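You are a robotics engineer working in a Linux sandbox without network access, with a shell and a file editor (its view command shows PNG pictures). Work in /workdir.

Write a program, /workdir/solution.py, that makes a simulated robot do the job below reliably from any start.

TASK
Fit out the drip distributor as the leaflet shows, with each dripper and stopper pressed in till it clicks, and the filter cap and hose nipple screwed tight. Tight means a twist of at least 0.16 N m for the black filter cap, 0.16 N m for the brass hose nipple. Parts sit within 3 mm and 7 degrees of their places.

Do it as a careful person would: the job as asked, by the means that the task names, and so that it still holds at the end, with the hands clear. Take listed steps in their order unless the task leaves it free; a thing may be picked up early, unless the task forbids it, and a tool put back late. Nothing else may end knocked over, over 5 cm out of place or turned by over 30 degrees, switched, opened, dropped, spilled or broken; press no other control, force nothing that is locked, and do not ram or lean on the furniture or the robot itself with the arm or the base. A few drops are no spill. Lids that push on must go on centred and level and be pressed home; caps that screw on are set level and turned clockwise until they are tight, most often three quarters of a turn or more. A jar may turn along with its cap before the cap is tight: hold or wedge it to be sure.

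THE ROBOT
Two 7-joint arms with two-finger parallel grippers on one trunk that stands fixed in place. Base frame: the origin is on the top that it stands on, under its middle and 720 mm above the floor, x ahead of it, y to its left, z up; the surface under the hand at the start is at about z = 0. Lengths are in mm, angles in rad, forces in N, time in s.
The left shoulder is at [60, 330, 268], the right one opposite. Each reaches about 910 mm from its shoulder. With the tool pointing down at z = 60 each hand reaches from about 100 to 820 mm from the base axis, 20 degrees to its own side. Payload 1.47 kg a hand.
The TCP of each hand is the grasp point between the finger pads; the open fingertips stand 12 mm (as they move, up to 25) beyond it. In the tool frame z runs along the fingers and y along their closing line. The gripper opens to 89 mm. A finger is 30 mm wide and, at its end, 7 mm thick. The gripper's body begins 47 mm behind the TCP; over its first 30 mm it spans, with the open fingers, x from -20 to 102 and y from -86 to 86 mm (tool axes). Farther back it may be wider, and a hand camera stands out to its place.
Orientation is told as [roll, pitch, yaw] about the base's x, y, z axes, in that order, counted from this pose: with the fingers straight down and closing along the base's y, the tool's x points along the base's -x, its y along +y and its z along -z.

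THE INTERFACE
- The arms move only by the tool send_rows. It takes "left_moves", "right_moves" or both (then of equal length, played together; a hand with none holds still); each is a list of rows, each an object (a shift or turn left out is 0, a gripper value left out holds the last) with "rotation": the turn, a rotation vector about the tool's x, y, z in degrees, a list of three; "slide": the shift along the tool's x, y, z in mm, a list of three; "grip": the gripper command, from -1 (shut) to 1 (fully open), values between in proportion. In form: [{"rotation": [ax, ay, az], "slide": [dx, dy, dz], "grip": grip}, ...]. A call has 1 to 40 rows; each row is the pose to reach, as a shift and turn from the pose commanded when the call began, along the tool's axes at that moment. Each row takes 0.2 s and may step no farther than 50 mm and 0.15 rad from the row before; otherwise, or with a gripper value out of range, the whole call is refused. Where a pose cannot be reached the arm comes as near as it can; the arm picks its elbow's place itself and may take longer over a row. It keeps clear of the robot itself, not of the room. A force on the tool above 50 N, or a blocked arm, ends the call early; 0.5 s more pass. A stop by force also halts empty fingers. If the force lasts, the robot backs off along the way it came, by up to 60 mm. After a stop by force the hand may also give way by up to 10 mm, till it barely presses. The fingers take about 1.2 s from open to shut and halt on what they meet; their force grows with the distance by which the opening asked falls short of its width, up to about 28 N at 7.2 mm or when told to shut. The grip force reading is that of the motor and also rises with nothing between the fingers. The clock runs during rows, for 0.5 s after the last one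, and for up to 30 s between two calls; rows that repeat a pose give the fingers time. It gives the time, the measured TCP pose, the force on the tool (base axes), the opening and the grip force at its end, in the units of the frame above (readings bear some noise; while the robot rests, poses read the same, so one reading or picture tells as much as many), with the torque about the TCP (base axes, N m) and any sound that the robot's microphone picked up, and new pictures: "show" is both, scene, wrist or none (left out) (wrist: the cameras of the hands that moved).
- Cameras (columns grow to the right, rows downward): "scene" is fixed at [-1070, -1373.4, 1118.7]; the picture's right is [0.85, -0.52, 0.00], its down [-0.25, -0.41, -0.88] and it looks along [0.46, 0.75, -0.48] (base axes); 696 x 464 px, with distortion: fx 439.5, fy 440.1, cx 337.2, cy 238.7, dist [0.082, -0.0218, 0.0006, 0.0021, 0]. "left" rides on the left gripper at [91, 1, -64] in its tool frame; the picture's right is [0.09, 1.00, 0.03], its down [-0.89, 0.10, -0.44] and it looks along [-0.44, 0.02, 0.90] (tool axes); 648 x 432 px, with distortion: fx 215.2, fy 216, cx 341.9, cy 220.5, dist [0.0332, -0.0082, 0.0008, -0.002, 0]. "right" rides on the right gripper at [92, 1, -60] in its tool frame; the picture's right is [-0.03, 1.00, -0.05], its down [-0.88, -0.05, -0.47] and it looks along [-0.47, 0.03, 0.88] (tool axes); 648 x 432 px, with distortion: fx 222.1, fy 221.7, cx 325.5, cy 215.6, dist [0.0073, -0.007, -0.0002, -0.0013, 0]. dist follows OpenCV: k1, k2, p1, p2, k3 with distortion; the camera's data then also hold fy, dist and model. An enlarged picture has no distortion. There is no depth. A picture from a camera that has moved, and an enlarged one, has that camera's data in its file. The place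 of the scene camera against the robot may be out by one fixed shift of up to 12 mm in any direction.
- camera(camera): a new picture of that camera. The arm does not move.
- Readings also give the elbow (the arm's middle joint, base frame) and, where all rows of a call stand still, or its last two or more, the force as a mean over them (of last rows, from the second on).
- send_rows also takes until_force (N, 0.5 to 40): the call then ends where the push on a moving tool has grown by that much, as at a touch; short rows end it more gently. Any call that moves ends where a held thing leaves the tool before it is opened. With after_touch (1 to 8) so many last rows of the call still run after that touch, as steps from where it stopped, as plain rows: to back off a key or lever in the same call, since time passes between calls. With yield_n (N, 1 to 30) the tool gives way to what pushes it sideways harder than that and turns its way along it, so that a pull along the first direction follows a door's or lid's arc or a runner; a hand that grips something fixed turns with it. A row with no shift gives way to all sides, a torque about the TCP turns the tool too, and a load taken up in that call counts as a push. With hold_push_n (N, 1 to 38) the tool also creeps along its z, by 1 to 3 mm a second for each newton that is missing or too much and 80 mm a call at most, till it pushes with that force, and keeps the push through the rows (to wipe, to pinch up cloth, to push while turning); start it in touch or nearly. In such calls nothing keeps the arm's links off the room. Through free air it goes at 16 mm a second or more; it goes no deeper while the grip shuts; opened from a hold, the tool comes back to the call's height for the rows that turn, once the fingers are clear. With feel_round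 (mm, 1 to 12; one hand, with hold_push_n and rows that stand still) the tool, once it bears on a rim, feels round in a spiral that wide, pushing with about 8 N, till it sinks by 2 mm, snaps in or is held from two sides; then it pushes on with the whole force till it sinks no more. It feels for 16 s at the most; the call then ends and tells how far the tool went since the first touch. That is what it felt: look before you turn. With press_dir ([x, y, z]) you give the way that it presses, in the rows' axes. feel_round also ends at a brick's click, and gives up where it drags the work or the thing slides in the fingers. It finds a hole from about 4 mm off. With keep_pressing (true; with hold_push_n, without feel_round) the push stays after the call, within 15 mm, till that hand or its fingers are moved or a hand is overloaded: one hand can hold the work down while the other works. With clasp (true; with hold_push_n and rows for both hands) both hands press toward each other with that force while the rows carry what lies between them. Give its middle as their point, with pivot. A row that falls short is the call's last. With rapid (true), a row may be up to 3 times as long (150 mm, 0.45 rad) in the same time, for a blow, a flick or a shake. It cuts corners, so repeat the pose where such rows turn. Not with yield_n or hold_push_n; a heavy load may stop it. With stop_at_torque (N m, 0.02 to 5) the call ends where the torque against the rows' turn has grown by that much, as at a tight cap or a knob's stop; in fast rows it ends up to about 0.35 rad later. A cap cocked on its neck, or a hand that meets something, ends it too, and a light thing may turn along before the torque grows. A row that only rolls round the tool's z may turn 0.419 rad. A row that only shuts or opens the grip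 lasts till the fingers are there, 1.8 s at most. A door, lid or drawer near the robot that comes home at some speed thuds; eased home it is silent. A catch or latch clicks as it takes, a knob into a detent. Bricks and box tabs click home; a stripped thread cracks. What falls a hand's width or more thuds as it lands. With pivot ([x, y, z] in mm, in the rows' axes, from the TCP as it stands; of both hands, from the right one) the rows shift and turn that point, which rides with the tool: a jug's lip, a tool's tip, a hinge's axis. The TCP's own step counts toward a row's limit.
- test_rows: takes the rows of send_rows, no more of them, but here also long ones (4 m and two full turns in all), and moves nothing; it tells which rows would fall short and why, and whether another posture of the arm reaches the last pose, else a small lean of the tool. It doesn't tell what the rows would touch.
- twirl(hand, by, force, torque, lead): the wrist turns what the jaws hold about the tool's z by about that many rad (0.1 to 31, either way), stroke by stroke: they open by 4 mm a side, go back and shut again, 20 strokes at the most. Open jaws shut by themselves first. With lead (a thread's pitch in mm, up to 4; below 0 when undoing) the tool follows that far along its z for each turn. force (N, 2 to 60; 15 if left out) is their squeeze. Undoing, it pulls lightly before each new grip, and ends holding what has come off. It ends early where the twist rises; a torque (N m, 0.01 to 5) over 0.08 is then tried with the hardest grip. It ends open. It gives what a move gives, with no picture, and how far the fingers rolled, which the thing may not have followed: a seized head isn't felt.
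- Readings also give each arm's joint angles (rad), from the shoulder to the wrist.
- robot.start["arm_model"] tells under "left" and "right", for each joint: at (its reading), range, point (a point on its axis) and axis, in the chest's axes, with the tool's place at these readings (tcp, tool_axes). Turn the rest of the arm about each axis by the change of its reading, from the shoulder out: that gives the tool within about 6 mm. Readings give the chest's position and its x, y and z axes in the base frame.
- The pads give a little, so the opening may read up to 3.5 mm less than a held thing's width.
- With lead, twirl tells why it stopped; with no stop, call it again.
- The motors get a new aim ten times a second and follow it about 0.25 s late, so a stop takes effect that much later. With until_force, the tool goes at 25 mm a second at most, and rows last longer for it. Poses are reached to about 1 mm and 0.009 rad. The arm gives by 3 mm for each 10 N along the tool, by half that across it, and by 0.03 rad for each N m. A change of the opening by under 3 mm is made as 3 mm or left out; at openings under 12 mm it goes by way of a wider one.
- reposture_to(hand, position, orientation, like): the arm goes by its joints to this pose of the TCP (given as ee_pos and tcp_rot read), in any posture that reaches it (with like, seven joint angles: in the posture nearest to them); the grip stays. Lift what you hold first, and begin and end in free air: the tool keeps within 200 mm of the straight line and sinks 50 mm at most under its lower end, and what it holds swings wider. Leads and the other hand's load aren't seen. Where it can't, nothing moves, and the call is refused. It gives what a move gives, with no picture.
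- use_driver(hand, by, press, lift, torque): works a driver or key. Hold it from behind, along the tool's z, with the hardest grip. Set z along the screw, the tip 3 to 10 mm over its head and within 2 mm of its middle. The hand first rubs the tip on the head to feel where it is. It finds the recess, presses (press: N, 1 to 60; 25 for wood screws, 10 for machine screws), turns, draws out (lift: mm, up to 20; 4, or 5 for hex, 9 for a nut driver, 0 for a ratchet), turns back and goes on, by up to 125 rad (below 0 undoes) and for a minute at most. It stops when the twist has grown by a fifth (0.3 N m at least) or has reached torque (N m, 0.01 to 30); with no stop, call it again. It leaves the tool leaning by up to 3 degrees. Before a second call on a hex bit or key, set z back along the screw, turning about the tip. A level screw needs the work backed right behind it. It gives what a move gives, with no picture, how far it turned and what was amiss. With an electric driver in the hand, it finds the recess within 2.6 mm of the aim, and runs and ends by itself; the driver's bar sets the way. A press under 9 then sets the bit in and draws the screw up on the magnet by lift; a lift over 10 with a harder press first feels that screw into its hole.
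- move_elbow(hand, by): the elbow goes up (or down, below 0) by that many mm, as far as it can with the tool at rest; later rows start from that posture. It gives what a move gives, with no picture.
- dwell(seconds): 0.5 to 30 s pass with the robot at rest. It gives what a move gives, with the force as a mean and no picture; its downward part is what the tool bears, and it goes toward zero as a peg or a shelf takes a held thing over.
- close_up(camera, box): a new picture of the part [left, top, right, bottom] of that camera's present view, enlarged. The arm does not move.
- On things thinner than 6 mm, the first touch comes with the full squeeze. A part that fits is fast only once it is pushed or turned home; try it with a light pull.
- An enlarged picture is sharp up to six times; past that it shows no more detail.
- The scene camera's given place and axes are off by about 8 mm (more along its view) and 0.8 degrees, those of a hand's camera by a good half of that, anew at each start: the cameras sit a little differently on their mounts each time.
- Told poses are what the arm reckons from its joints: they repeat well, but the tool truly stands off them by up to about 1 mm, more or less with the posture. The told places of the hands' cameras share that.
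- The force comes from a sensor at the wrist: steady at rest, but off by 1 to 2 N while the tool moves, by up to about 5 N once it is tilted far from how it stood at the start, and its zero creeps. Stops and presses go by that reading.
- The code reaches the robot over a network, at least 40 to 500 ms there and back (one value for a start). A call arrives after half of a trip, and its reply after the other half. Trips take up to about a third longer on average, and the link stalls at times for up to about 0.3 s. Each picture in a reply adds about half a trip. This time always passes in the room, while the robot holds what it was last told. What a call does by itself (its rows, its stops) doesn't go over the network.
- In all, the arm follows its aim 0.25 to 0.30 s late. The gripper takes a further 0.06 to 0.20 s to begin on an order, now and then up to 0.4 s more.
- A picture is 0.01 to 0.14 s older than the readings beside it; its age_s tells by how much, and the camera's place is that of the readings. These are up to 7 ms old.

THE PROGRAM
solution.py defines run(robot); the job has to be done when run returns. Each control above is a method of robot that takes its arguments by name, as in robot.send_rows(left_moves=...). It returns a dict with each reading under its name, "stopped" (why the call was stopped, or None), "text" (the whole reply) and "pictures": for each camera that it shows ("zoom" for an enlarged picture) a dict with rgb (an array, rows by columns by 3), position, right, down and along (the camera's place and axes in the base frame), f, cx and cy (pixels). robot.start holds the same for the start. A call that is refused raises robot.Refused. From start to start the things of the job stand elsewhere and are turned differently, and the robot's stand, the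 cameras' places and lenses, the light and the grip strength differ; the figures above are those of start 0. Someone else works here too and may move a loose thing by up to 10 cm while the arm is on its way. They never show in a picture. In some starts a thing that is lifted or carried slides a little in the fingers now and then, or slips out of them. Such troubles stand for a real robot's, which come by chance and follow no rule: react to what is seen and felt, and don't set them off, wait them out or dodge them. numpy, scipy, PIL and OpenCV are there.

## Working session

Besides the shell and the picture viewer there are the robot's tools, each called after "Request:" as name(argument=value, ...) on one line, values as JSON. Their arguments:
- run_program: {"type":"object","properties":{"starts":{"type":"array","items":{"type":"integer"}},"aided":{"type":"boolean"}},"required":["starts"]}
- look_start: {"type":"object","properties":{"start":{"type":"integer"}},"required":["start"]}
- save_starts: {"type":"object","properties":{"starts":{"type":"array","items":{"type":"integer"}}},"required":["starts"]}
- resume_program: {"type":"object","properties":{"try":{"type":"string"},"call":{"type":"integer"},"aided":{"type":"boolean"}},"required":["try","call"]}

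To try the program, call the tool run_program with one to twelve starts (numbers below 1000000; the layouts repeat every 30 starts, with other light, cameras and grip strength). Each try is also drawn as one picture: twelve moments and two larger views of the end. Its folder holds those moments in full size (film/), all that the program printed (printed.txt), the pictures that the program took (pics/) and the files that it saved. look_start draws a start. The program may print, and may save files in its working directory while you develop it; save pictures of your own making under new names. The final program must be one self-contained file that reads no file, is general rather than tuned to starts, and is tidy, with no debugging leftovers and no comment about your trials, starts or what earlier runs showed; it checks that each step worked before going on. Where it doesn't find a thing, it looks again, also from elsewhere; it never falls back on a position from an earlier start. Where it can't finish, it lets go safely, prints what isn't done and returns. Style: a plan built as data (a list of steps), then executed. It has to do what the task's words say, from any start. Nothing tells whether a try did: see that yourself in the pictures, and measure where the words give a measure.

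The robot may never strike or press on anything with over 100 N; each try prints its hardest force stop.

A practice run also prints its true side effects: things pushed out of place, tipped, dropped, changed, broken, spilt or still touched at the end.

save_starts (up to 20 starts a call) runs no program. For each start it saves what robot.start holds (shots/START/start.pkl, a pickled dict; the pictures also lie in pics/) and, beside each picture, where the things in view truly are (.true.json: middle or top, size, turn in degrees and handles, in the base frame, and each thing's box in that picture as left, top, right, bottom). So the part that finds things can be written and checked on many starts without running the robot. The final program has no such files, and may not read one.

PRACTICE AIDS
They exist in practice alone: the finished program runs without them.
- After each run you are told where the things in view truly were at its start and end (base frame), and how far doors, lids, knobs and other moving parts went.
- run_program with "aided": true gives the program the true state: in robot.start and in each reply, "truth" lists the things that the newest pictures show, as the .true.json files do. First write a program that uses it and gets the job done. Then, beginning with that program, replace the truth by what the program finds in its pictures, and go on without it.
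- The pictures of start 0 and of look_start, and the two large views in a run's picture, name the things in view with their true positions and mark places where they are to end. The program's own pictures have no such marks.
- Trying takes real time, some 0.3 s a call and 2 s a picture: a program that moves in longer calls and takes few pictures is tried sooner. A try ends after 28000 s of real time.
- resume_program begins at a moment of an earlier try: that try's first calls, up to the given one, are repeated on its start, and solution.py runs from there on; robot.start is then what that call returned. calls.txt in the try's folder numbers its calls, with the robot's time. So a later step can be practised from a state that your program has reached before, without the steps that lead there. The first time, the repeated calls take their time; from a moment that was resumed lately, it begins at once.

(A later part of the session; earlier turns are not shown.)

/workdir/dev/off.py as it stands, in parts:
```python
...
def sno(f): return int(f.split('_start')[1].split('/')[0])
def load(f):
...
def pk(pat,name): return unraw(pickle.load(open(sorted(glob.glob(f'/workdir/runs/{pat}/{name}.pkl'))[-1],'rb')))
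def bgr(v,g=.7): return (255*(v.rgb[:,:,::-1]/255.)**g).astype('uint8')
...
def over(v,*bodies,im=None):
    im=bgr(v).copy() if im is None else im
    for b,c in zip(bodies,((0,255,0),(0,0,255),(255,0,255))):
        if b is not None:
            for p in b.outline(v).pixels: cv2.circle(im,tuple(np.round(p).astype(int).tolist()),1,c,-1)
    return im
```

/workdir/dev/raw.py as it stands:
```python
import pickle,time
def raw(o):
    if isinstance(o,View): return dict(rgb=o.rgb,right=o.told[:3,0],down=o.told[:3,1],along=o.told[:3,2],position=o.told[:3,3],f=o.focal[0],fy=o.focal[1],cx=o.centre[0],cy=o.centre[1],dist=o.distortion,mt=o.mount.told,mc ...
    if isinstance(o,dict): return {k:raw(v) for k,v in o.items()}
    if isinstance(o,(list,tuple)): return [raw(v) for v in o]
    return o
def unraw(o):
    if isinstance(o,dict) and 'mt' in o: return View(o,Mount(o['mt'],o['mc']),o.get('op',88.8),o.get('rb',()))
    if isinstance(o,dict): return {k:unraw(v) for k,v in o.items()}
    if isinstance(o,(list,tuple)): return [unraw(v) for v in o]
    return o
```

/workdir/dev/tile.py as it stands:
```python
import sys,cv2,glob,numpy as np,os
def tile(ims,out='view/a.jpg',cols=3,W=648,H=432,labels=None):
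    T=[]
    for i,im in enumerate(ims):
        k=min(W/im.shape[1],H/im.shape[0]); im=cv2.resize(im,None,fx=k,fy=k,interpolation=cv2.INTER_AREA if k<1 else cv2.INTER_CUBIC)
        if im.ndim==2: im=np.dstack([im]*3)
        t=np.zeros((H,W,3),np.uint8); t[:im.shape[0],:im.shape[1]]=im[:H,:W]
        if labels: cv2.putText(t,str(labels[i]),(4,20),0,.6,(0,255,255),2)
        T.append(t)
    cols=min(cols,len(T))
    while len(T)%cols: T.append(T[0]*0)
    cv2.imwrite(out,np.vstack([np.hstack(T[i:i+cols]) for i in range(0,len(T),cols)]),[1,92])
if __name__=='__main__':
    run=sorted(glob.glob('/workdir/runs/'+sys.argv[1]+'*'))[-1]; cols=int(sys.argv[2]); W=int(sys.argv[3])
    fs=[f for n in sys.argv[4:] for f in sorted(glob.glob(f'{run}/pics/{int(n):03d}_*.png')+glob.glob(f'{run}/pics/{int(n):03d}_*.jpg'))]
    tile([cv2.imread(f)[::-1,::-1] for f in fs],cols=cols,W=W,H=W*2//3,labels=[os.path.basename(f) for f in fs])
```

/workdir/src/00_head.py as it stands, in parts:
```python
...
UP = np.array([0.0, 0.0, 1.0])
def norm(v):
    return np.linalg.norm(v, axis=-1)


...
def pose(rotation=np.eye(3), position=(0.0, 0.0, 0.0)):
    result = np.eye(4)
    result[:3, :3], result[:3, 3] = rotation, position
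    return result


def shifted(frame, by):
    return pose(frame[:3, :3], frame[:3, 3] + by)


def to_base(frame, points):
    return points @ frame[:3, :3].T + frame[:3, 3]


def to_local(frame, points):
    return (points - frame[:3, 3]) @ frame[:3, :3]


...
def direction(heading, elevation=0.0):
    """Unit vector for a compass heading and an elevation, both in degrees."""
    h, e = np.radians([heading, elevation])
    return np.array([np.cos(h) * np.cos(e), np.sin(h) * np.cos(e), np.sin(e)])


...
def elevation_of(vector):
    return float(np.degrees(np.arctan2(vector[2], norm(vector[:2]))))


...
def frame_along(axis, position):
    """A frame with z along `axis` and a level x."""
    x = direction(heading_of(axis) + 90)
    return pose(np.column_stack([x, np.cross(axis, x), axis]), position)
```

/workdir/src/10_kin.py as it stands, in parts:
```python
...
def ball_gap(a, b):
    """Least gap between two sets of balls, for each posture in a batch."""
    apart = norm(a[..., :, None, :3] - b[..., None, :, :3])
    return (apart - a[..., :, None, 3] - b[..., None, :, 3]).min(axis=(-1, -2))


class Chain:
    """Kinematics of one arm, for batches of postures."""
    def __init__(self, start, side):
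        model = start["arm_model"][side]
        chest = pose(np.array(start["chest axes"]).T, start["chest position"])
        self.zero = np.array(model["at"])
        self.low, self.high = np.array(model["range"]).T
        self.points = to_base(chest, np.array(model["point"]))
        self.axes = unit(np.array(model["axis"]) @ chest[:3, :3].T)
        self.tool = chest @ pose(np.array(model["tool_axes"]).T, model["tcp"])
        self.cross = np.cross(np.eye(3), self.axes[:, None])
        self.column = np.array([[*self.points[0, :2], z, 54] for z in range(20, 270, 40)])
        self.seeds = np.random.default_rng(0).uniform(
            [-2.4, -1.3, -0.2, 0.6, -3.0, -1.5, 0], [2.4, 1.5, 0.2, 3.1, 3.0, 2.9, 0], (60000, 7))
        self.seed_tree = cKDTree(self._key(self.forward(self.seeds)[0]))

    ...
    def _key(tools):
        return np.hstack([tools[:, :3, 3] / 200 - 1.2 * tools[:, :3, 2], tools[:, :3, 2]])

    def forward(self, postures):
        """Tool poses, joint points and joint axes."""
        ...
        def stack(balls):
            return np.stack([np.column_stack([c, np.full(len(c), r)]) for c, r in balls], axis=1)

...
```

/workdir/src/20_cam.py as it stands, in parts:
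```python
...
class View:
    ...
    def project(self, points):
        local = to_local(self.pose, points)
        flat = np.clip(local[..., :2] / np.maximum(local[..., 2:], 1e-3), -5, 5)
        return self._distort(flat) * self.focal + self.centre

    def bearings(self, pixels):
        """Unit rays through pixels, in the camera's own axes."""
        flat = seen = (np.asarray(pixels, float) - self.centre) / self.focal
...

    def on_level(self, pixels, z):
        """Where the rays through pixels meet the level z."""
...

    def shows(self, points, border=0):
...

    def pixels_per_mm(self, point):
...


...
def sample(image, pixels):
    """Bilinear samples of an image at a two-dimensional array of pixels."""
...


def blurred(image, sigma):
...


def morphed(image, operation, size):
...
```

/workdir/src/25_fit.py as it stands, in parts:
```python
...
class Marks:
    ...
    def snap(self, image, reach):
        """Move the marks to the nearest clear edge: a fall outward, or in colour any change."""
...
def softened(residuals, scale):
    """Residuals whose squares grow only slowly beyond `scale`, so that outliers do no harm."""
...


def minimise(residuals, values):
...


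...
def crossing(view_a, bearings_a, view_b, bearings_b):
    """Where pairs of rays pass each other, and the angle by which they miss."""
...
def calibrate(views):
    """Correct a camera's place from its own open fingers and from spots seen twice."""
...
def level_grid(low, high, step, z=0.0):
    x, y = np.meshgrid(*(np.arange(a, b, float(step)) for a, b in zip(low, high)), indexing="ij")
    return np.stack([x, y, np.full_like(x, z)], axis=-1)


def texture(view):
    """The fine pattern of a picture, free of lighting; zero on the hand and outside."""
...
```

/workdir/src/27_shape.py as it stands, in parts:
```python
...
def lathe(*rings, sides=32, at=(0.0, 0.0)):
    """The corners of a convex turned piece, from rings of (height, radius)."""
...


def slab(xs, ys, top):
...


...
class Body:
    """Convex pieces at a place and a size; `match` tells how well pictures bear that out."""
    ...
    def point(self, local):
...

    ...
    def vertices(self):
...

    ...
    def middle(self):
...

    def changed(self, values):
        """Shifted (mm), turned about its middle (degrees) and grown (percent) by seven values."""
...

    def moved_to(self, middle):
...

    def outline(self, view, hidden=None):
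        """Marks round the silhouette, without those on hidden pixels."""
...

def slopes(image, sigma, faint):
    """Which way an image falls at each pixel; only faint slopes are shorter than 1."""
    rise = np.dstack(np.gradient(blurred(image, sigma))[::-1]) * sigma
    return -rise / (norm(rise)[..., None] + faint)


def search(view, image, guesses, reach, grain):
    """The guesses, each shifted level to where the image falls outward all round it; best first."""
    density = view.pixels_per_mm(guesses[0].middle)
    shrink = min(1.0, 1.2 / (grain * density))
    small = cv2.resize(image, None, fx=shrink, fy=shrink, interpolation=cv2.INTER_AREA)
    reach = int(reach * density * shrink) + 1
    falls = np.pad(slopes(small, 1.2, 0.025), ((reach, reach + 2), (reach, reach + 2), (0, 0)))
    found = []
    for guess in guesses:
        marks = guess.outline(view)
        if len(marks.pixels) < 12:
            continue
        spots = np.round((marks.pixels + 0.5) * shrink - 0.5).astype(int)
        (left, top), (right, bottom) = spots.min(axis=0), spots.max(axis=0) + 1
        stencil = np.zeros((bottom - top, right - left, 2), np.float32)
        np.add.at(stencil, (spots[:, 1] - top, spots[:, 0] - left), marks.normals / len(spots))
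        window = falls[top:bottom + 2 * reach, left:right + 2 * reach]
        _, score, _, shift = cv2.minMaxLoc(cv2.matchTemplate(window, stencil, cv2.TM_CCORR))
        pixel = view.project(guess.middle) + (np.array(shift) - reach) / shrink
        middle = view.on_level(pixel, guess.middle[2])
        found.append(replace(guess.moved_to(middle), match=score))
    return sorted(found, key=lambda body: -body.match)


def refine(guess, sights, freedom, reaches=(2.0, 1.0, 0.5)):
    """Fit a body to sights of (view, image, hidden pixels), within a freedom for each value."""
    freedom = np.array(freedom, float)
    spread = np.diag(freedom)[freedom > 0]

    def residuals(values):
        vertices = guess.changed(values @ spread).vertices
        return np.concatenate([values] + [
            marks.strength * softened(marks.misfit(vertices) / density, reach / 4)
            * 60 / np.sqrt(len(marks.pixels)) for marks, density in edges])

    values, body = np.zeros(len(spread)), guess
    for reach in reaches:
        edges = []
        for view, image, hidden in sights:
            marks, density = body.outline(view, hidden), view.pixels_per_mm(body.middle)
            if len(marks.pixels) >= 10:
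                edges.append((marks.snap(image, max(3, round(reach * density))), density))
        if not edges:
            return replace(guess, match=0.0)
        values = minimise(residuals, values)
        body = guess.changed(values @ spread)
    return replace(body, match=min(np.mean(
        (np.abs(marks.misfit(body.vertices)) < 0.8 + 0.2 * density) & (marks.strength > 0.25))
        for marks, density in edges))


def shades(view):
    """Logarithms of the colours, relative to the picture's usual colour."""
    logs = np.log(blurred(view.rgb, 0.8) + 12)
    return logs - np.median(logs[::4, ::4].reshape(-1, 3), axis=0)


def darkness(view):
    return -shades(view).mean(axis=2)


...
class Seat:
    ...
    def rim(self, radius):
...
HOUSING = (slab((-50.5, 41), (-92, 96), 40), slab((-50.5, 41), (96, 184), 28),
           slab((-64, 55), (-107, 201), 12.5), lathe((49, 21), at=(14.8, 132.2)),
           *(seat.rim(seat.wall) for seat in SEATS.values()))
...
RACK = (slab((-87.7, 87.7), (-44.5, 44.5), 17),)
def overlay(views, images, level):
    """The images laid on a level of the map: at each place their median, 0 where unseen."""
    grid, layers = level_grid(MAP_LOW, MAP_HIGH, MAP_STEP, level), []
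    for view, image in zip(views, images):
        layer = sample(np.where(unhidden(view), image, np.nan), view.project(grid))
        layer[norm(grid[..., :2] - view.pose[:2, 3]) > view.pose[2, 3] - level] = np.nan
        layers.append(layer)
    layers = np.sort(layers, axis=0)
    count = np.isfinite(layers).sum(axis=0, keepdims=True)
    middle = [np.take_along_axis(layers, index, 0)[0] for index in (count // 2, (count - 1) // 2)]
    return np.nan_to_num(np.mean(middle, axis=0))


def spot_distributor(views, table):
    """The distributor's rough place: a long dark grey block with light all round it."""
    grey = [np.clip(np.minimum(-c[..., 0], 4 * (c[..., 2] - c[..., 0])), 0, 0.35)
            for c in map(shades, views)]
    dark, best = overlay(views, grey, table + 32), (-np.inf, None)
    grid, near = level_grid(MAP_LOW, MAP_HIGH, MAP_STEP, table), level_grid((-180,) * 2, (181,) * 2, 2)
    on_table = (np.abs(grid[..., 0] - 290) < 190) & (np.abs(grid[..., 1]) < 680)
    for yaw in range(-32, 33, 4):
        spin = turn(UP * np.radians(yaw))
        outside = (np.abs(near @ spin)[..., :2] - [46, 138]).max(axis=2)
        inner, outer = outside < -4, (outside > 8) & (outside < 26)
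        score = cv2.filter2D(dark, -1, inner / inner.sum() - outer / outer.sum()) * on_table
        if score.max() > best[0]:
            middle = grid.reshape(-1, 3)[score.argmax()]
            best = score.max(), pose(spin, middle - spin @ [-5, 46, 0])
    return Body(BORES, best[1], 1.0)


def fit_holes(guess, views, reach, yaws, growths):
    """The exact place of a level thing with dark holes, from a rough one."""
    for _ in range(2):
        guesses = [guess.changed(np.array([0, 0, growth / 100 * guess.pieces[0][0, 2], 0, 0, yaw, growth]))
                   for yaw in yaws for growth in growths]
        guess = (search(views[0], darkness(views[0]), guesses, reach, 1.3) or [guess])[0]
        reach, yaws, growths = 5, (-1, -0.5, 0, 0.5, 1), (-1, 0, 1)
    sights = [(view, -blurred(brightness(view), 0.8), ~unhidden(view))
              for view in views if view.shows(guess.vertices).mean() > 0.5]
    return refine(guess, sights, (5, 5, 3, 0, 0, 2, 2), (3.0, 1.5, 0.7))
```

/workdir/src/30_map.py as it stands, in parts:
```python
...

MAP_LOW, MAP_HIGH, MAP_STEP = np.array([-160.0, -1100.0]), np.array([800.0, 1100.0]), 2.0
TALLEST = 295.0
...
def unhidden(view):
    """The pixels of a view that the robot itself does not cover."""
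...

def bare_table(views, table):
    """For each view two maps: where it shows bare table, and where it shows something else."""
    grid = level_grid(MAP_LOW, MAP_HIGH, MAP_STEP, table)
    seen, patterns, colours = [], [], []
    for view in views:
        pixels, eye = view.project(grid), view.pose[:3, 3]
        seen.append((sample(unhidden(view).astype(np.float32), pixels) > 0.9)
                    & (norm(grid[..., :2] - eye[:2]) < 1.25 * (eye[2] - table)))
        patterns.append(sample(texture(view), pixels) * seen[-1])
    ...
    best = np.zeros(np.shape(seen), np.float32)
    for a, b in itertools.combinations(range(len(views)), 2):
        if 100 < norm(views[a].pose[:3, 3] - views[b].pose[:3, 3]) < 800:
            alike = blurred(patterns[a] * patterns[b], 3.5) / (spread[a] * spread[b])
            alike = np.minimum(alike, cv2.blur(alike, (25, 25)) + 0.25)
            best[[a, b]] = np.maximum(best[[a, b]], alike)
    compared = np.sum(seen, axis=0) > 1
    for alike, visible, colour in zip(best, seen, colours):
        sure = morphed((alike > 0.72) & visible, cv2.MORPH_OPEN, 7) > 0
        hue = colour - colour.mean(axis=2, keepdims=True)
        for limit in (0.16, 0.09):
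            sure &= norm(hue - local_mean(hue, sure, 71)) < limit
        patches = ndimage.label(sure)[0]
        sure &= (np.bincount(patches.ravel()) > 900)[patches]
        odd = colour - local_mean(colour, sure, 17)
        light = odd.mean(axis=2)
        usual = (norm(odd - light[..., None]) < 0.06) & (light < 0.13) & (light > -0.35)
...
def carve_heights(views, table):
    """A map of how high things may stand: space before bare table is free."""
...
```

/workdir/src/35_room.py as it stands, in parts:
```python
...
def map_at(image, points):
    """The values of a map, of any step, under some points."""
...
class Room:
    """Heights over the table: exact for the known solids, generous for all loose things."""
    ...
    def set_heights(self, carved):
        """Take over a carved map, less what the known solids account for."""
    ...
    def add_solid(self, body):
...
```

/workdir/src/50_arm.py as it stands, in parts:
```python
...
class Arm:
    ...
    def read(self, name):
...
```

```bash
cd /workdir; free -m; cat /sys/fs/cgroup/memory.{max,peak,events} 2>/dev/null; ls runs/014*/ | tr '\n' ' ' | cut -c1-900; tail -n2 runs/014*38/{calls,printed}.txt; cat > dev/t4.py <<'E'
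import resource
m=lambda n: print(n,resource.getrusage(0).ru_maxrss//1024)
exec(open('dev/off.py').read()); m('import')
D=pk('013*30','all'); m('load'); c=Chain(D['start'],'left'); m('chain')
calibrate(D['views'][8:]); m('cal'); H=carve_heights(D['views'],D['z']); m('carve'); R=Room(); R.set_heights(H); m('room')
E
python3 dev/t4.py
```

```text
               total        used        free      shared  buff/cache   available
Mem:            3984         349        3102          13         758        3634
Swap:              0           0           0
runs/014_start30/: all.pkl calls.txt film film.png pics printed.txt solution.py  runs/014_start32/: all.pkl calls.txt film film.png pics printed.txt solution.py  runs/014_start34/: all.pkl calls.txt film film.png pics printed.txt solution.py  runs/014_start36/: all.pkl calls.txt film film.png pics printed.txt solution.py  runs/014_start39/: all.pkl calls.txt film film.png pics printed.txt solution.py  runs/014_start40/: pics printed.txt solution.py  runs/014_start41/: pics printed.txt solution.py  runs/014_start42/: all.pkl calls.txt film film.png pics printed.txt solution.py  runs/014_start43/: pics printed.txt solution.py  runs/014_start44/: pics printed.txt solution.py  runs/014_start46/: all.pkl calls.txt film film.png pics printed.txt solution.py 
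import 91
load 109
chain 177
cal 195
carve 466
room 466tail: cannot open 'runs/014*38/calls.txt' for reading: No such file or directory
tail: cannot open 'runs/014*38/printed.txt' for reading: No such file or directory
```

```bash
cd /workdir && python3 - <<'E'
s=open('src/30_map.py').read()
i=s.index("def bare_table("); j=s.index("        sure = morphed((alike")
s=s[:i]+'''def laid_flat(view, image, level, widest=1.25):
    """An image of a view laid on a level of the map, and the cells that it really shows."""
    grid = level_grid(MAP_LOW + 1.5 * MAP_STEP, MAP_HIGH, 4 * MAP_STEP, level)
    slant = norm(grid[..., :2] - view.pose[:2, 3]) / (view.pose[2, 3] - level)
    both = cv2.resize(np.dstack([view.project(grid), slant]).astype(np.float32), None, fx=4, fy=4)
    shown = sample(unhidden(view).astype(np.float32), both[..., :2]) > 0.9
    return sample(image, both[..., :2]), shown & (both[..., 2] < widest)


def likeness(views, table):
    """For each view a map of how well its pattern agrees with that of some other view."""
    patterns, best = [], []
    for view in views:
        pattern = np.multiply(*laid_flat(view, texture(view), table))
        spread = np.sqrt(blurred(pattern ** 2, 3.5) + 0.01)
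        patterns.append(np.clip(np.round(40 * np.array([pattern, spread])), -127, 127).astype(np.int8))
        best.append(np.zeros(pattern.shape, np.float16))
    for a, b in itertools.combinations(range(len(views)), 2):
        if 75 < norm(views[a].pose[:3, 3] - views[b].pose[:3, 3]) < 700:
            product, spread = patterns[a].astype(np.float32) * patterns[b]
            alike = blurred(product, 3.5) / spread
            alike = np.minimum(alike, cv2.blur(alike, (25, 25)) + 0.25).astype(np.float16)
            best[a], best[b] = np.maximum(best[a], alike), np.maximum(best[b], alike)
    return best


def bare_table(views, table):
    """For each view two maps: where it shows bare table, and where it shows something else."""
    compared = sum(laid_flat(view, view.rgb, table)[1] for view in views) > 1
    for view, alike in zip(views, likeness(views, table)):
        colour, visible = laid_flat(view, np.log(blurred(view.rgb, 0.6) + 10), table)
'''+s[j:]
s=s.replace("np.array([-160.0, -1100.0]), np.array([800.0, 1100.0])","np.array([-160.0, -1080.0]), np.array([760.0, 1080.0])")
open('src/30_map.py','w').write(s)
s=open('src/27_shape.py').read()
i=s.index("    grid, layers = level_grid"); j=s.index("    count = np.isf")
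s=s[:i]+'''    flats = (laid_flat(view, image, level, widest=1.0) for view, image in zip(views, images))
    layers = np.array([np.where(shown, layer, np.nan).astype(np.float16) for layer, shown in flats])
    layers.sort(axis=0)
'''+s[j:]
s=s.replace("np.nan_to_num(np.mean(middle, axis=0))","np.nan_to_num(np.mean(middle, axis=0, dtype=np.float32))")
s=s.replace("    grey = [np.clip(np.minimum(-c[..., 0], 4 * (c[..., 2] - c[..., 0])), 0, 0.35)\n            for c in map(shades, views)]","    grey = (np.clip(np.minimum(-c[..., 0], 4 * (c[..., 2] - c[..., 0])), 0, 0.35)\n            for c in map(shades, views))")
open('src/27_shape.py','w').write(s)
s=open('src/10_kin.py').read()
s=s.replace("cKDTree(self._key(self.forward(self.seeds)[0]))","cKDTree(np.vstack([self._key(self.forward(seeds)[0])\n                                            for seeds in np.split(self.seeds, 20)]))")
s=s.replace('''    apart = norm(a[..., :, None, :3] - b[..., None, :, :3])
''','''    p, q = a[..., :3], np.swapaxes(b[..., :3], -1, -2)
    apart = np.sqrt(np.abs((p * p).sum(-1, keepdims=True) + (q * q).sum(-2, keepdims=True) - 2 * p @ q))
''')
open('src/10_kin.py','w').write(s)
s=open('src/25_fit.py').read()
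s=s.replace("np.arange(a, b, float(step)) for","np.arange(a, b, step, np.float32) for")
open('src/25_fit.py','w').write(s)
E
python3 dev/t4.py | tr '\n' ' '
cat > dev/t3.py <<'E'
exec(open('dev/off.py').read())
ims=[];L=[]
for n in (30,32,36,39,42,46,55):
    D=pk(f'*t{n}','all')
    for key in('filter','cap','nipple','stopper'):
        t,Z,W=[p for p in D['parts'] if p[0]['name'].endswith(key)][0]
        ims+=[bgr(z,1)[:,108:540] for z in Z]; L+=[n,'']
tile(ims,cols=8,W=220,H=220,labels=L)
E
python3 dev/t3.py
```

```text
import 91 load 109 chain 118 cal 195 carve 236 room 236 
```

View /workdir/view/a.jpg

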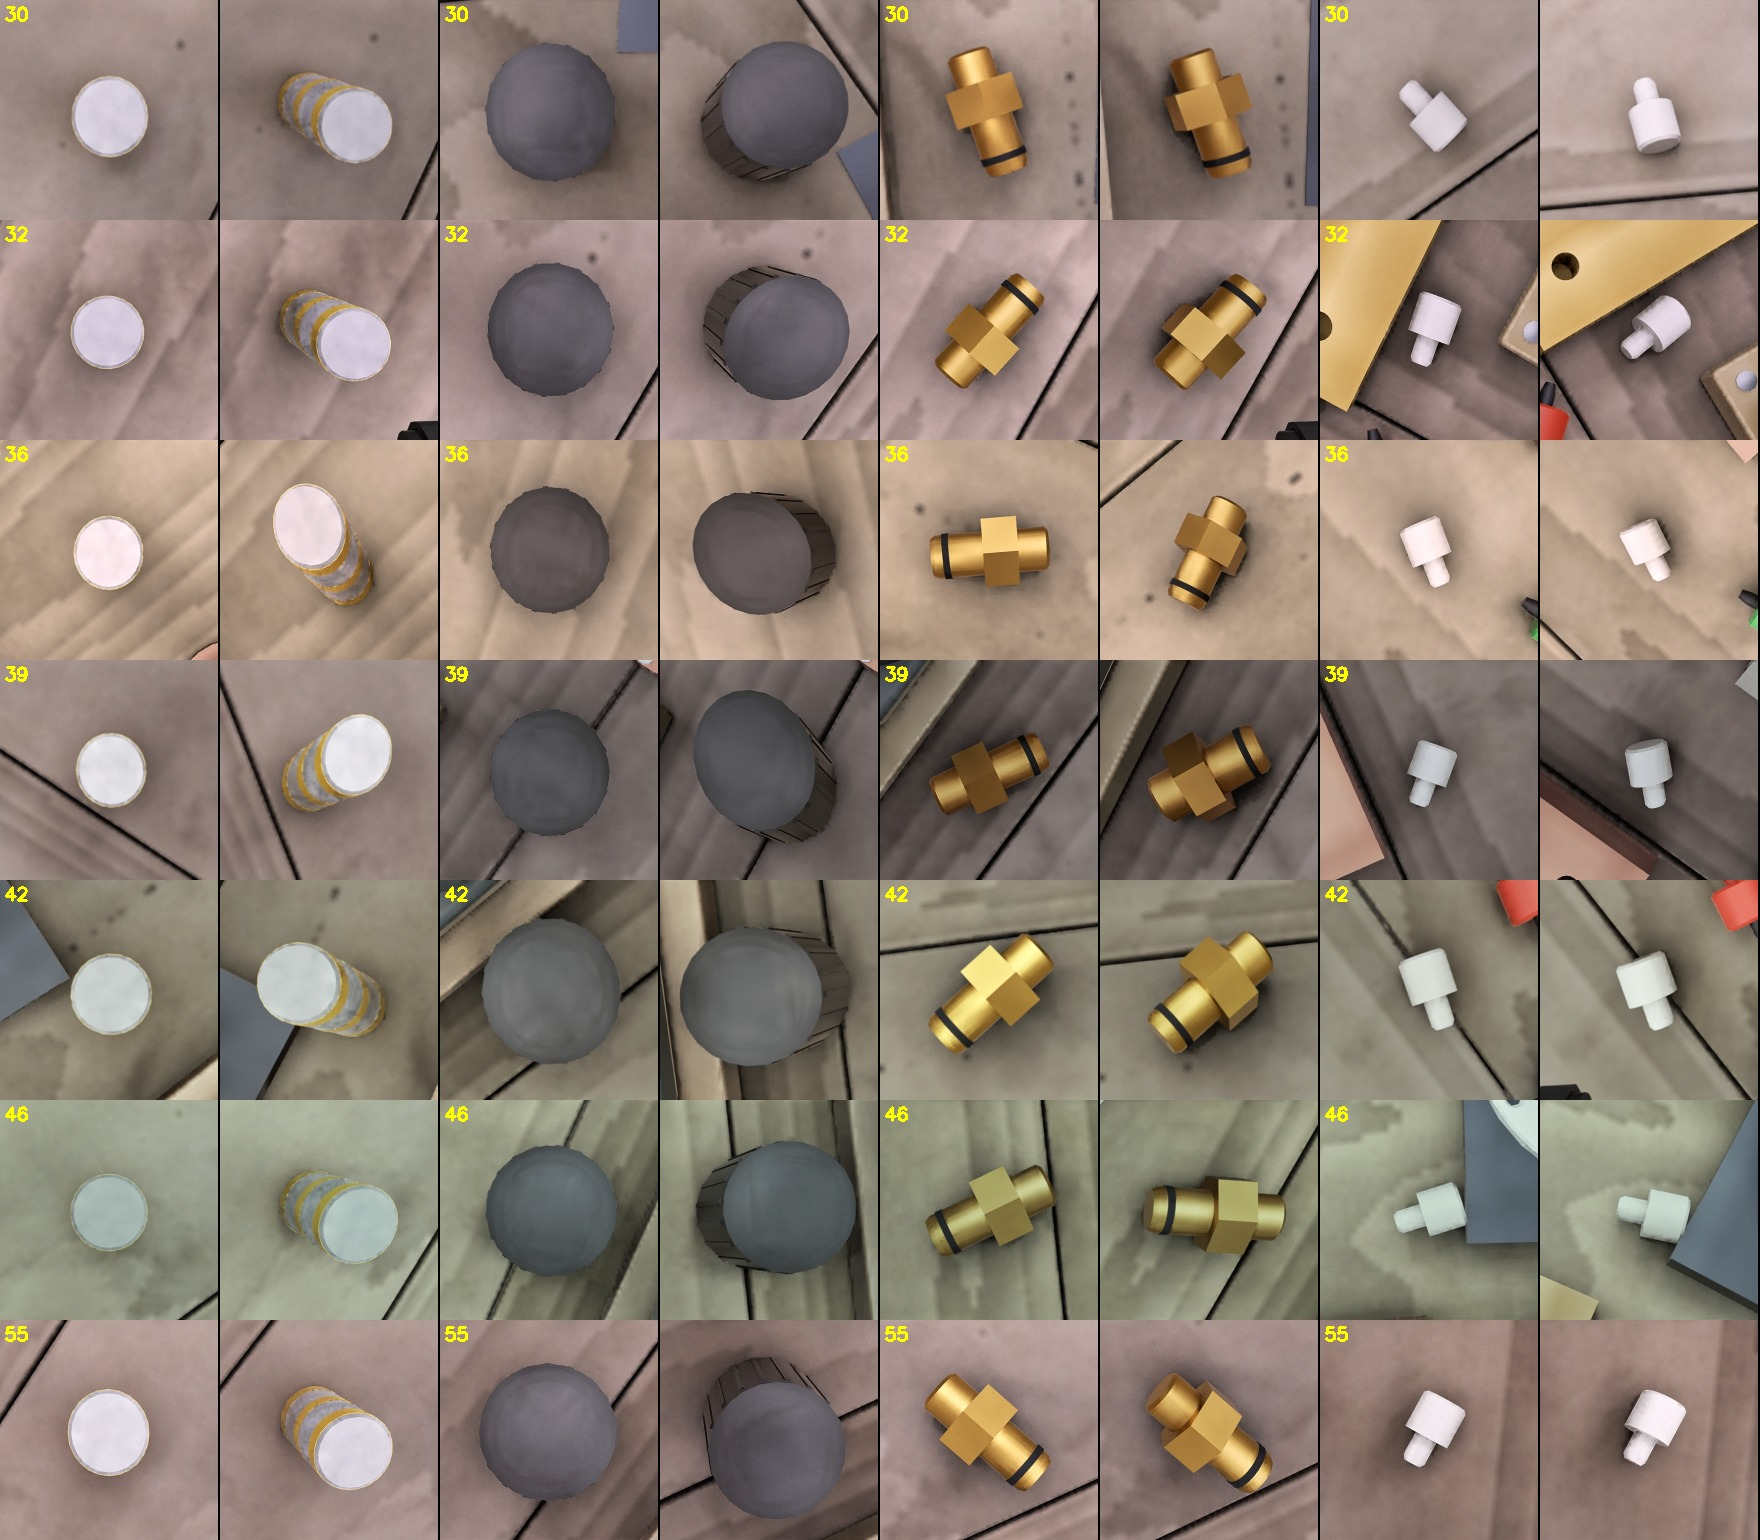

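```bash
cd /workdir && python3 - <<'E'
s=open('src/27_shape.py').read()
i=s.index("def slopes("); j=s.index("    found = []\n    for guess")
s=s[:i]+'''def doubled(vectors):
    """Vectors with their angle doubled, so that opposite ones agree."""
    x, y = vectors[..., 0], vectors[..., 1]
    return np.stack([x * x - y * y, 2 * x * y], axis=-1)


def slopes(tint, colours):
    """At each pixel, which way the tint falls and along which line any colour changes."""
    rise = np.stack(np.gradient(blurred(np.dstack([tint, colours]), 1.2), axis=(1, 0)), axis=-1)
    fall, edge = -rise[:, :, 0], doubled(rise[:, :, 1:]).mean(axis=2)
    return np.dstack([fall / (norm(fall)[..., None] + 0.012), edge / (norm(edge)[..., None] + 1.5e-4)])


def search(view, tint, guesses, reach, grain, hidden=None):
    """The guesses, each shifted across the view to where its outline fits; best first."""
    density = view.pixels_per_mm(guesses[0].middle)
    shrink = min(1.0, 1.2 / (grain * density))
    reach, colours = int(reach * density * shrink) + 1, shades(view)
    falls = slopes(*(cv2.resize(image, None, fx=shrink, fy=shrink, interpolation=cv2.INTER_AREA)
                     for image in (tint(*cv2.split(colours)), colours)))
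    falls = np.pad(falls, ((reach, reach + 2), (reach, reach + 2), (0, 0)))
'''+s[j:]
s=s.replace("        marks = guess.outline(view)\n","        marks = guess.outline(view, hidden)\n").replace("right - left, 2)","right - left, 4)")
s=s.replace("left), marks.normals / len(spots))","left),\n                  np.hstack([marks.normals, doubled(marks.normals)]) / (2 * len(spots)))")
s=s.replace("        middle = view.on_level(pixel, guess.middle[2])\n","        ray = view.bearings(pixel)\n        middle = to_base(view.pose, ray * to_local(view.pose, guess.middle)[2] / ray[2])\n")
s=s.replace("def darkness(view):\n    return -shades(view).mean(axis=2)","def darkness(red, green, blue):\n    return -(red + green + blue) / 3").replace("darkness(views[0])","darkness")
open('src/27_shape.py','w').write(s)
E
cat > src/40_parts.py <<'E'
# ---------------------------------------------------------------- the loose parts

@dataclass(frozen=True)
class Kind:
    """A kind of part.  Its z points up when it is fitted, and z = 0 is then level with the rim."""
    name: str
    pieces: tuple           # convex pieces, the bulkiest first
    tint: object            # from red, green and blue: high on the part, low on the table
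    contrast: float         # how much that tint stands out, at least
    waist: tuple            # where the pads take it: from z, to z, radius
    tilts: tuple            # the elevations of its axis to look for

    @property
    def foot(self):
        return float(np.vstack(self.pieces)[:, 2].min())

    @property
    def head(self):
        return float(np.vstack(self.pieces)[:, 2].max())

    def placed(self, middle, axis, scale):
        return Body(self.pieces, frame_along(axis, middle), scale).moved_to(middle)


STEM = lathe((-10.3, 2.8), (-9.1, 3.9), (0, 3.9))
DRIPPER = (lathe((0, 9.2), (0.8, 10), (13.3, 10), (14.2, 9.1)), STEM,
           lathe((14.2, 2.7), (19, 2.7), (23.2, 1.9)))
ANY_TILT = (0, -39, 31, 67, 90, -65, -90)

RED = Kind("red dripper", DRIPPER, lambda r, g, b: r - g - abs(g - b) / 2, 0.3, (1, 13.2, 10), ANY_TILT)
GREEN = replace(RED, name="green dripper", tint=lambda r, g, b: g - np.maximum(r, b), contrast=0.15)
BLUE = replace(RED, name="blue dripper", tint=lambda r, g, b: b - (r + g) / 2)
WHITE = Kind("white stopper", (lathe((0, 8.1), (13.2, 8.1), (14.2, 7.1)), STEM),
             lambda r, g, b: b, 0.1, (0.3, 13.2, 8.1), ANY_TILT)
NIPPLE = Kind("hose nipple", (lathe((0, 14.2), (14.2, 14.2), sides=6),
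                              lathe((-10.3, 6.7), (-9.1, 7.8), (0, 7.8)),
                              lathe((14.2, 8), (33.5, 8), (35.3, 6.7))),
              lambda r, g, b: g - b, 0.15, (15.5, 33.5, 8), (0, 30, -20, 90, -90))
FILTER = Kind("mesh filter", (lathe((-33, 11), (-32, 12.2), (21, 12.2), (22, 11)),),
              lambda r, g, b: b + 3 * np.maximum(g - b, 0), 0.06, (-30, 20, 12.2), (90, 0))
CAP = Kind("filter cap", (lathe((-12, 21.7), (25, 21.7), (26.5, 20.5)),),
           lambda r, g, b: b - 1.4 * r, 0.04, (-10, 24, 21.7), (90, 0))


def resting(body, table):
    return replace(body, frame=shifted(body.frame, UP * (table - body.vertices[:, 2].min())))


def stands_out(kind, body, view):
    """By how much the part's tint is higher just inside its outline than just outside."""
    marks, tint = body.outline(view), kind.tint(*cv2.split(shades(view)))
    if not len(marks.pixels):
        return 0.0
    steps = view.pixels_per_mm(body.middle) * np.array([[-3.0], [2.0]])
    inside, outside = sample(tint, marks.pixels[:, None] + steps * marks.normals[:, None]).T
    return float(np.median(inside - outside))


def colour_sight(view, hidden):
    return view, blurred(view.rgb, 1.0), hidden


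def identify(kind, zooms, near, scale, table):
    """The part that two enlarged pictures show near a place, or None."""
    first, second = zooms
    guesses = [resting(kind.placed(near, direction(heading, tilt), scale), table) for tilt in kind.tilts
               for heading in range(0, 360, 360 if abs(tilt) == 90 else 30 if abs(tilt) > 60 else 15)]
    paired = []
    for one in search(first, kind.tint, guesses, 22, 0.9)[:10]:
        for two in search(second, kind.tint, [one], 14, 0.9):
            rays = [view.bearings(view.project(body.middle[None])) for view, body in zip(zooms, (one, two))]
            (middle,), (miss,) = crossing(first, rays[0], second, rays[1])
            paired.append(replace(one.moved_to(middle), match=one.match + two.match - 10 * abs(miss)))
    sights = [colour_sight(view, ~unhidden(view)) for view in zooms]
    fits = [refine(body, sights, (4, 4, 4, 15, 15, 15, 0))
            for body in sorted(paired, key=lambda body: -body.match)[:4]]
    fits = [body for body in fits if body.match > 0.55 and -4 < body.vertices[:, 2].min() - table < 60
            and max(stands_out(kind, body, view) for view in zooms) > kind.contrast]
    return max(fits, key=lambda body: body.match, default=None)


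def likely_places(kind, views, room, scale):
    """Places where the views show a patch of the part's tint and size; the likeliest first."""
    usual = resting(kind.placed(np.zeros(3), direction(0, kind.tilts[0]), scale), room.table)
    level = usual.middle[2] if kind.tilts[0] == 0 else usual.vertices[:, 2].max()
    radius = scale * (kind.waist[2] if kind.tilts[0] else 0.33 * (kind.head - kind.foot))
    tint = overlay(views, (kind.tint(*cv2.split(shades(view))) for view in views), level)
    inner, grid = blurred(tint, 0.4 * radius / MAP_STEP), room.grid + UP * usual.middle[2]
    blob = inner - blurred(tint, 1.2 * radius / MAP_STEP)
    peaks = grid[(blob == ndimage.maximum_filter(blob, 9)) & (blob > kind.contrast / 12)]
    around = np.array([direction(heading) for heading in range(0, 360, 15)])
    inside, outside = (map_at(tint, peaks[:, None] + share * radius * around) for share in (0.5, 1.75))
    score = np.percentile(inside, 25, axis=1) - np.percentile(outside, 75, axis=1)
    low = map_at(morphed(room.loose, cv2.MORPH_OPEN, 31), peaks) < 12
    return [(score[i], peaks[i]) for i in np.argsort(-score) if low[i] and score[i] > kind.contrast / 3]


E
cat >> dev/off.py <<'E'
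KINDS={'red dripper':RED,'green dripper':GREEN,'blue dripper':BLUE,'white stopper':WHITE,'brass hose nipple':NIPPLE,'mesh filter':FILTER,'black filter cap':CAP}
def alls(): return sorted({sno(f):f for f in sorted(glob.glob('/workdir/runs/*/all.pkl'))})
def room_of(n):
    D=pk(f'*t{n}','all'); R=Room(); R.table=D['z']; c=f'/tmp/carve{n}.npy'
    if not os.path.exists(c): np.save(c,carve_heights(D['views'],D['z']))
    R.carved=np.load(c)
    for y in(330,-330): R.solids+=[np.array([60,y,0])+p for p in (lathe((14, 65)), slab((-95, -50), (-42, 42), 55), slab((-88, 86), (-68, 68), 0.5))]
    R.add_solid(Body(HOUSING,*D['d'])); R.add_solid(Body(RACK,*D['r'])); return D,R
E
cat > dev/t6.py <<'E'
exec(open('dev/off.py').read())
ST={}
for n in (list(map(int,sys.argv[1:])) or alls()):
    D,R=room_of(n); sc=D['d'][1]; c=D['d'][0][:3,3]; out=[]
    for name,k in KINDS.items():
        P=[(s,p) for s,p in likely_places(k,D['views'],R,sc) if abs(p[1]-c[1])<560 and -90<p[0]<600]
        T=[np.array(t['centre']) for t,_,_ in D['parts'] if t['name']==name]
        out.append(name.split()[0]+':'+','.join(str(next((i for i,(s,p) in enumerate(P) if norm((p-t)[:2])<16),'-')) for t in T))
    print(n,*out)
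    for t,Z,W in D['parts']:
        k=KINDS[t['name']]; t0=time.time(); b=identify(k,Z,np.array(t['centre'])+[6,-5,0],sc,D['z'])
        if b is None: print('   MISS',t['name'],t['centre'],t['tilt']); continue
        V=b.vertices; e=b.point([0,0,(k.head+k.foot)/2])-t['centre']; dt=90-elevation_of(b.axis)-t['tilt']
        g=refine(b,[colour_sight(v,None) for v in Z],(4,4,4,15,15,15,5),(.7,.5))
        ST.setdefault(t['name'],[]).append([b.match,max(stands_out(k,b,v) for v in Z),*e,dt,V[:,2].min()-D['z'],g.scale/sc,time.time()-t0])
        if norm(e)>3 or abs(dt)>5 or b.match<.7: print('   ',t['name'],t['centre'],t['tilt'],e,round(dt),round(b.match,2))
for k,v in ST.items(): print(k[:9],np.min(v,0)[:2],np.mean(v,0),np.std(v,0)[2:7])
E
python3 dev/t6.py
```

```text
30 red:2,0,1 green:0 blue:0,1 white:8,0 brass:0 mesh:1 black:1
    mesh filter [146.0, -143.0, 28.0] 0 [-0.62  1.54 -2.62] 1 0.74
    brass hose nipple [183.0, -299.0, 12.0] 90 [0.85 2.04 0.1 ] 20 0.57
    black filter cap [164.0, -419.0, 20.0] 0 [ 3.21  1.92 -0.28] 94 0.62
    white stopper [118.0, -653.0, 8.0] 90 [ 1.33 -0.06 -0.59] -2 0.67
    blue dripper [406.0, -671.0, 10.0] 90 [1.3  0.34 5.86] -1 0.71
    white stopper [463.0, -687.0, 8.0] 90 [-0.34  0.11  0.8 ] 7 0.69
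32 red:2,1,0 green:0 blue:1,0 white:0,1 brass:0 mesh:0 black:4
   MISS brass hose nipple [400.0, 455.0, 9.0] 90
    green dripper [57.0, 198.0, 7.0] 90 [ 0.52 -0.52 -3.46] -2 0.62
    red dripper [61.0, 125.0, 7.0] 90 [ 0.72 -0.09 -1.23] -1 0.61
34 red:0,1,2 green:0 blue:0,1 white:1,0 brass:0 mesh:0 black:3
   MISS brass hose nipple [359.0, 373.0, 4.0] 90
36 red:2,0,1 green:0 blue:1,0 white:8,0 brass:0 mesh:1 black:1
   MISS brass hose nipple [98.0, -164.0, 10.0] 90
    red dripper [168.0, -423.0, 7.0] 90 [ 28.9  -15.71   1.7 ] 39 0.98
    green dripper [159.0, -589.0, 8.0] 90 [-0.7  -1.21 -2.96] -1 0.93
39 red:0,1,2 green:0 blue:0,1 white:1,6 brass:0 mesh:0 black:4
    brass hose nipple [308.0, -205.0, 7.0] 90 [ 0.9  -1.24 -0.46] 4 0.58
   MISS red dripper [-21.0, -481.0, 5.0] 90
42 red:0,1,2 green:0 blue:1,0 white:3,0 brass:0 mesh:3 black:4
    brass hose nipple [96.0, -112.0, 7.0] 90 [ 3.62 -0.26  5.21] 17 0.58
    black filter cap [351.0, -214.0, 15.0] 0 [ 0.11 -0.64 -0.78] 4 0.66
    green dripper [64.0, -583.0, 5.0] 90 [-1.31 -1.15 -2.6 ] 2 0.81
46 red:1,-,0 green:0 blue:0,1 white:2,3 brass:0 mesh:2 black:3
    mesh filter [82.0, 736.0, 19.0] 0 [-1.7  -0.37 -2.2 ] 3 0.68
    black filter cap [326.0, 477.0, 11.0] 0 [-0.67 -0.04 -3.6 ] 1 0.87
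    brass hose nipple [367.0, 337.0, 3.0] 90 [ 0.58  0.03 -0.61] 6 0.56
    blue dripper [379.0, 267.0, 1.0] 90 [-0.15  0.05  2.53] 1 0.65
    red dripper [442.0, 221.0, 1.0] 90 [-0.87 -0.12  0.06] -2 0.66
    blue dripper [380.0, 200.0, 1.0] 90 [-0.3   0.14 -0.54] -6 0.6
55 red:0,1,2 green:0 blue:0,1 white:0,1 brass:0 mesh:1 black:4
    brass hose nipple [105.0, 727.0, 6.0] 90 [0.22 2.25 4.78] -31 0.57
    black filter cap [362.0, 564.0, 13.0] 0 [ 0.02  0.46 -1.86] 2 0.62
    blue dripper [181.0, 277.0, 14.0] 22 [0.72 1.11 1.74] 137 0.96
    red dripper [55.0, 234.0, 3.0] 90 [ 1.02 -0.24  0.64] 1 0.68
mesh filt [0.68 0.37] [ 0.87  0.63 -0.45  0.32 -1.37  1.45 -2.12  1.    0.33] [0.69 1.06 0.8  1.14 0.6 ]
brass hos [0.56 0.36] [ 0.57  0.47  1.23  0.56  1.8   3.12 -1.05  0.99  0.48] [ 1.22  1.36  2.62 18.29  2.22]
black fil [0.62 0.23] [ 0.76  0.3   0.27  0.19 -1.67 13.25 -2.94  0.99  0.34] [ 1.25  1.02  0.91 30.35  0.49]
green dri [0.62 0.32] [ 0.85  0.42 -0.07 -0.21 -1.5  -0.14 -1.55  1.    0.49] [0.63 1.17 1.79 1.16 1.82]
blue drip [0.6  0.79] [ 0.83  0.88  0.4  -0.05  0.41  7.9   0.46  1.    0.5 ] [ 0.72  0.71  1.89 33.44  2.19]
red dripp [0.61 0.5 ] [ 0.85  0.77  1.7  -0.78  0.13  1.21  0.03  0.99  0.5 ] [5.86 3.28 1.15 8.15 1.78]
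white sto [0.67 0.53] [ 0.87  0.87  0.39 -0.04 -0.17 -0.4  -0.37  0.99  0.45] [0.65 0.87 0.65 2.22 0.63]
numpy/_core/_methods.py:134: RuntimeWarning: invalid value encountered in reduce
  ret = umr_sum(arr, axis, dtype, out, keepdims, where=where)
```

```bash
cd /workdir && python3 - <<'E'
s=open('src/27_shape.py').read()
i=s.index("def refine("); j=s.index("def shades(")
s=s[:i]+'''def refine(guess, sights, freedom, reaches=(2.0, 1.2, 0.6)):
    """Fit a body to sights of (view, image, hidden pixels), within a freedom for each value.

    Each view may also drift a little, since the arm does not know its pose exactly."""
    spread = np.diag(freedom)[np.array(freedom) > 0]

    def unpack(values):
        drifts = values[len(spread):].reshape(-1, 3)
        return guess.changed(values[:len(spread)] @ spread), 0.3 * (drifts - drifts.mean(axis=0))

    def misfits(values):
        body, drifts = unpack(values)
        vertices = body.vertices
        return [(marks, marks.misfit(vertices + drifts[i]), density) for i, marks, density in edges]

    def residuals(values):
        return np.concatenate([values] + [
            marks.strength * softened(misfit / density, reach / 4) * 60 / np.sqrt(len(misfit))
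            for marks, misfit, density in misfits(values)])

    values = np.zeros(len(spread) + 3 * max(1, len(sights)))
    for reach in reaches:
        (body, drifts), edges = unpack(values), []
        for i, (view, image, hidden) in enumerate(sights):
            marks = body.moved_to(body.middle + drifts[i]).outline(view, hidden)
            density = view.pixels_per_mm(body.middle)
            if len(marks.pixels) >= 10:
                edges.append((i, marks.snap(image, max(3, round(reach * density))), density))
        if not edges:
            return replace(guess, match=0.0)
        values = minimise(residuals, values)
    return replace(unpack(values)[0], match=np.mean([
        np.mean((np.abs(misfit) < 0.8 + 0.2 * density) & (marks.strength > 0.25))
        for marks, misfit, density in misfits(values)]))


'''+s[j:]
s=s.replace("    return np.nan_to_num(np.mean(middle, axis=0, dtype=np.float32))","    return np.nan_to_num(middle).mean(axis=0, dtype=np.float32)")
open('src/27_shape.py','w').write(s)
E
cat > dev/t3.py <<'E'
exec(open('dev/off.py').read())
ims=[]
for n,key,x in ((32,'nipple',400),(36,'nipple',98),(39,'red dripper',-21)):
    D=pk(f'*t{n}','all'); t,Z,W=[p for p in D['parts'] if p[0]['name'].endswith(key) and p[0]['centre'][0]==x][0]
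    b=identify(KINDS[t['name']],Z,np.array(t['centre']),D['d'][1],D['z']); print(b and b.match,[v.pose[:3,3] for v in Z])
    ims+=[over(v,b)[:,108:540] for v in Z]
tile(ims,cols=6,W=330,H=330)
E
python3 dev/t3.py
```

```text
0.6674618615280095 [array([399.25, 454.9 , 244.09]), array([484.25, 453.5 , 244.09])]
0.5625828526387446 [array([  97.93, -163.42,  245.18]), array([ 182.53, -158.05,  245.36])]
0.9756779322612263 [array([ -21.22, -481.39,  240.04]), array([  64.29, -483.99,  240.04])]
```

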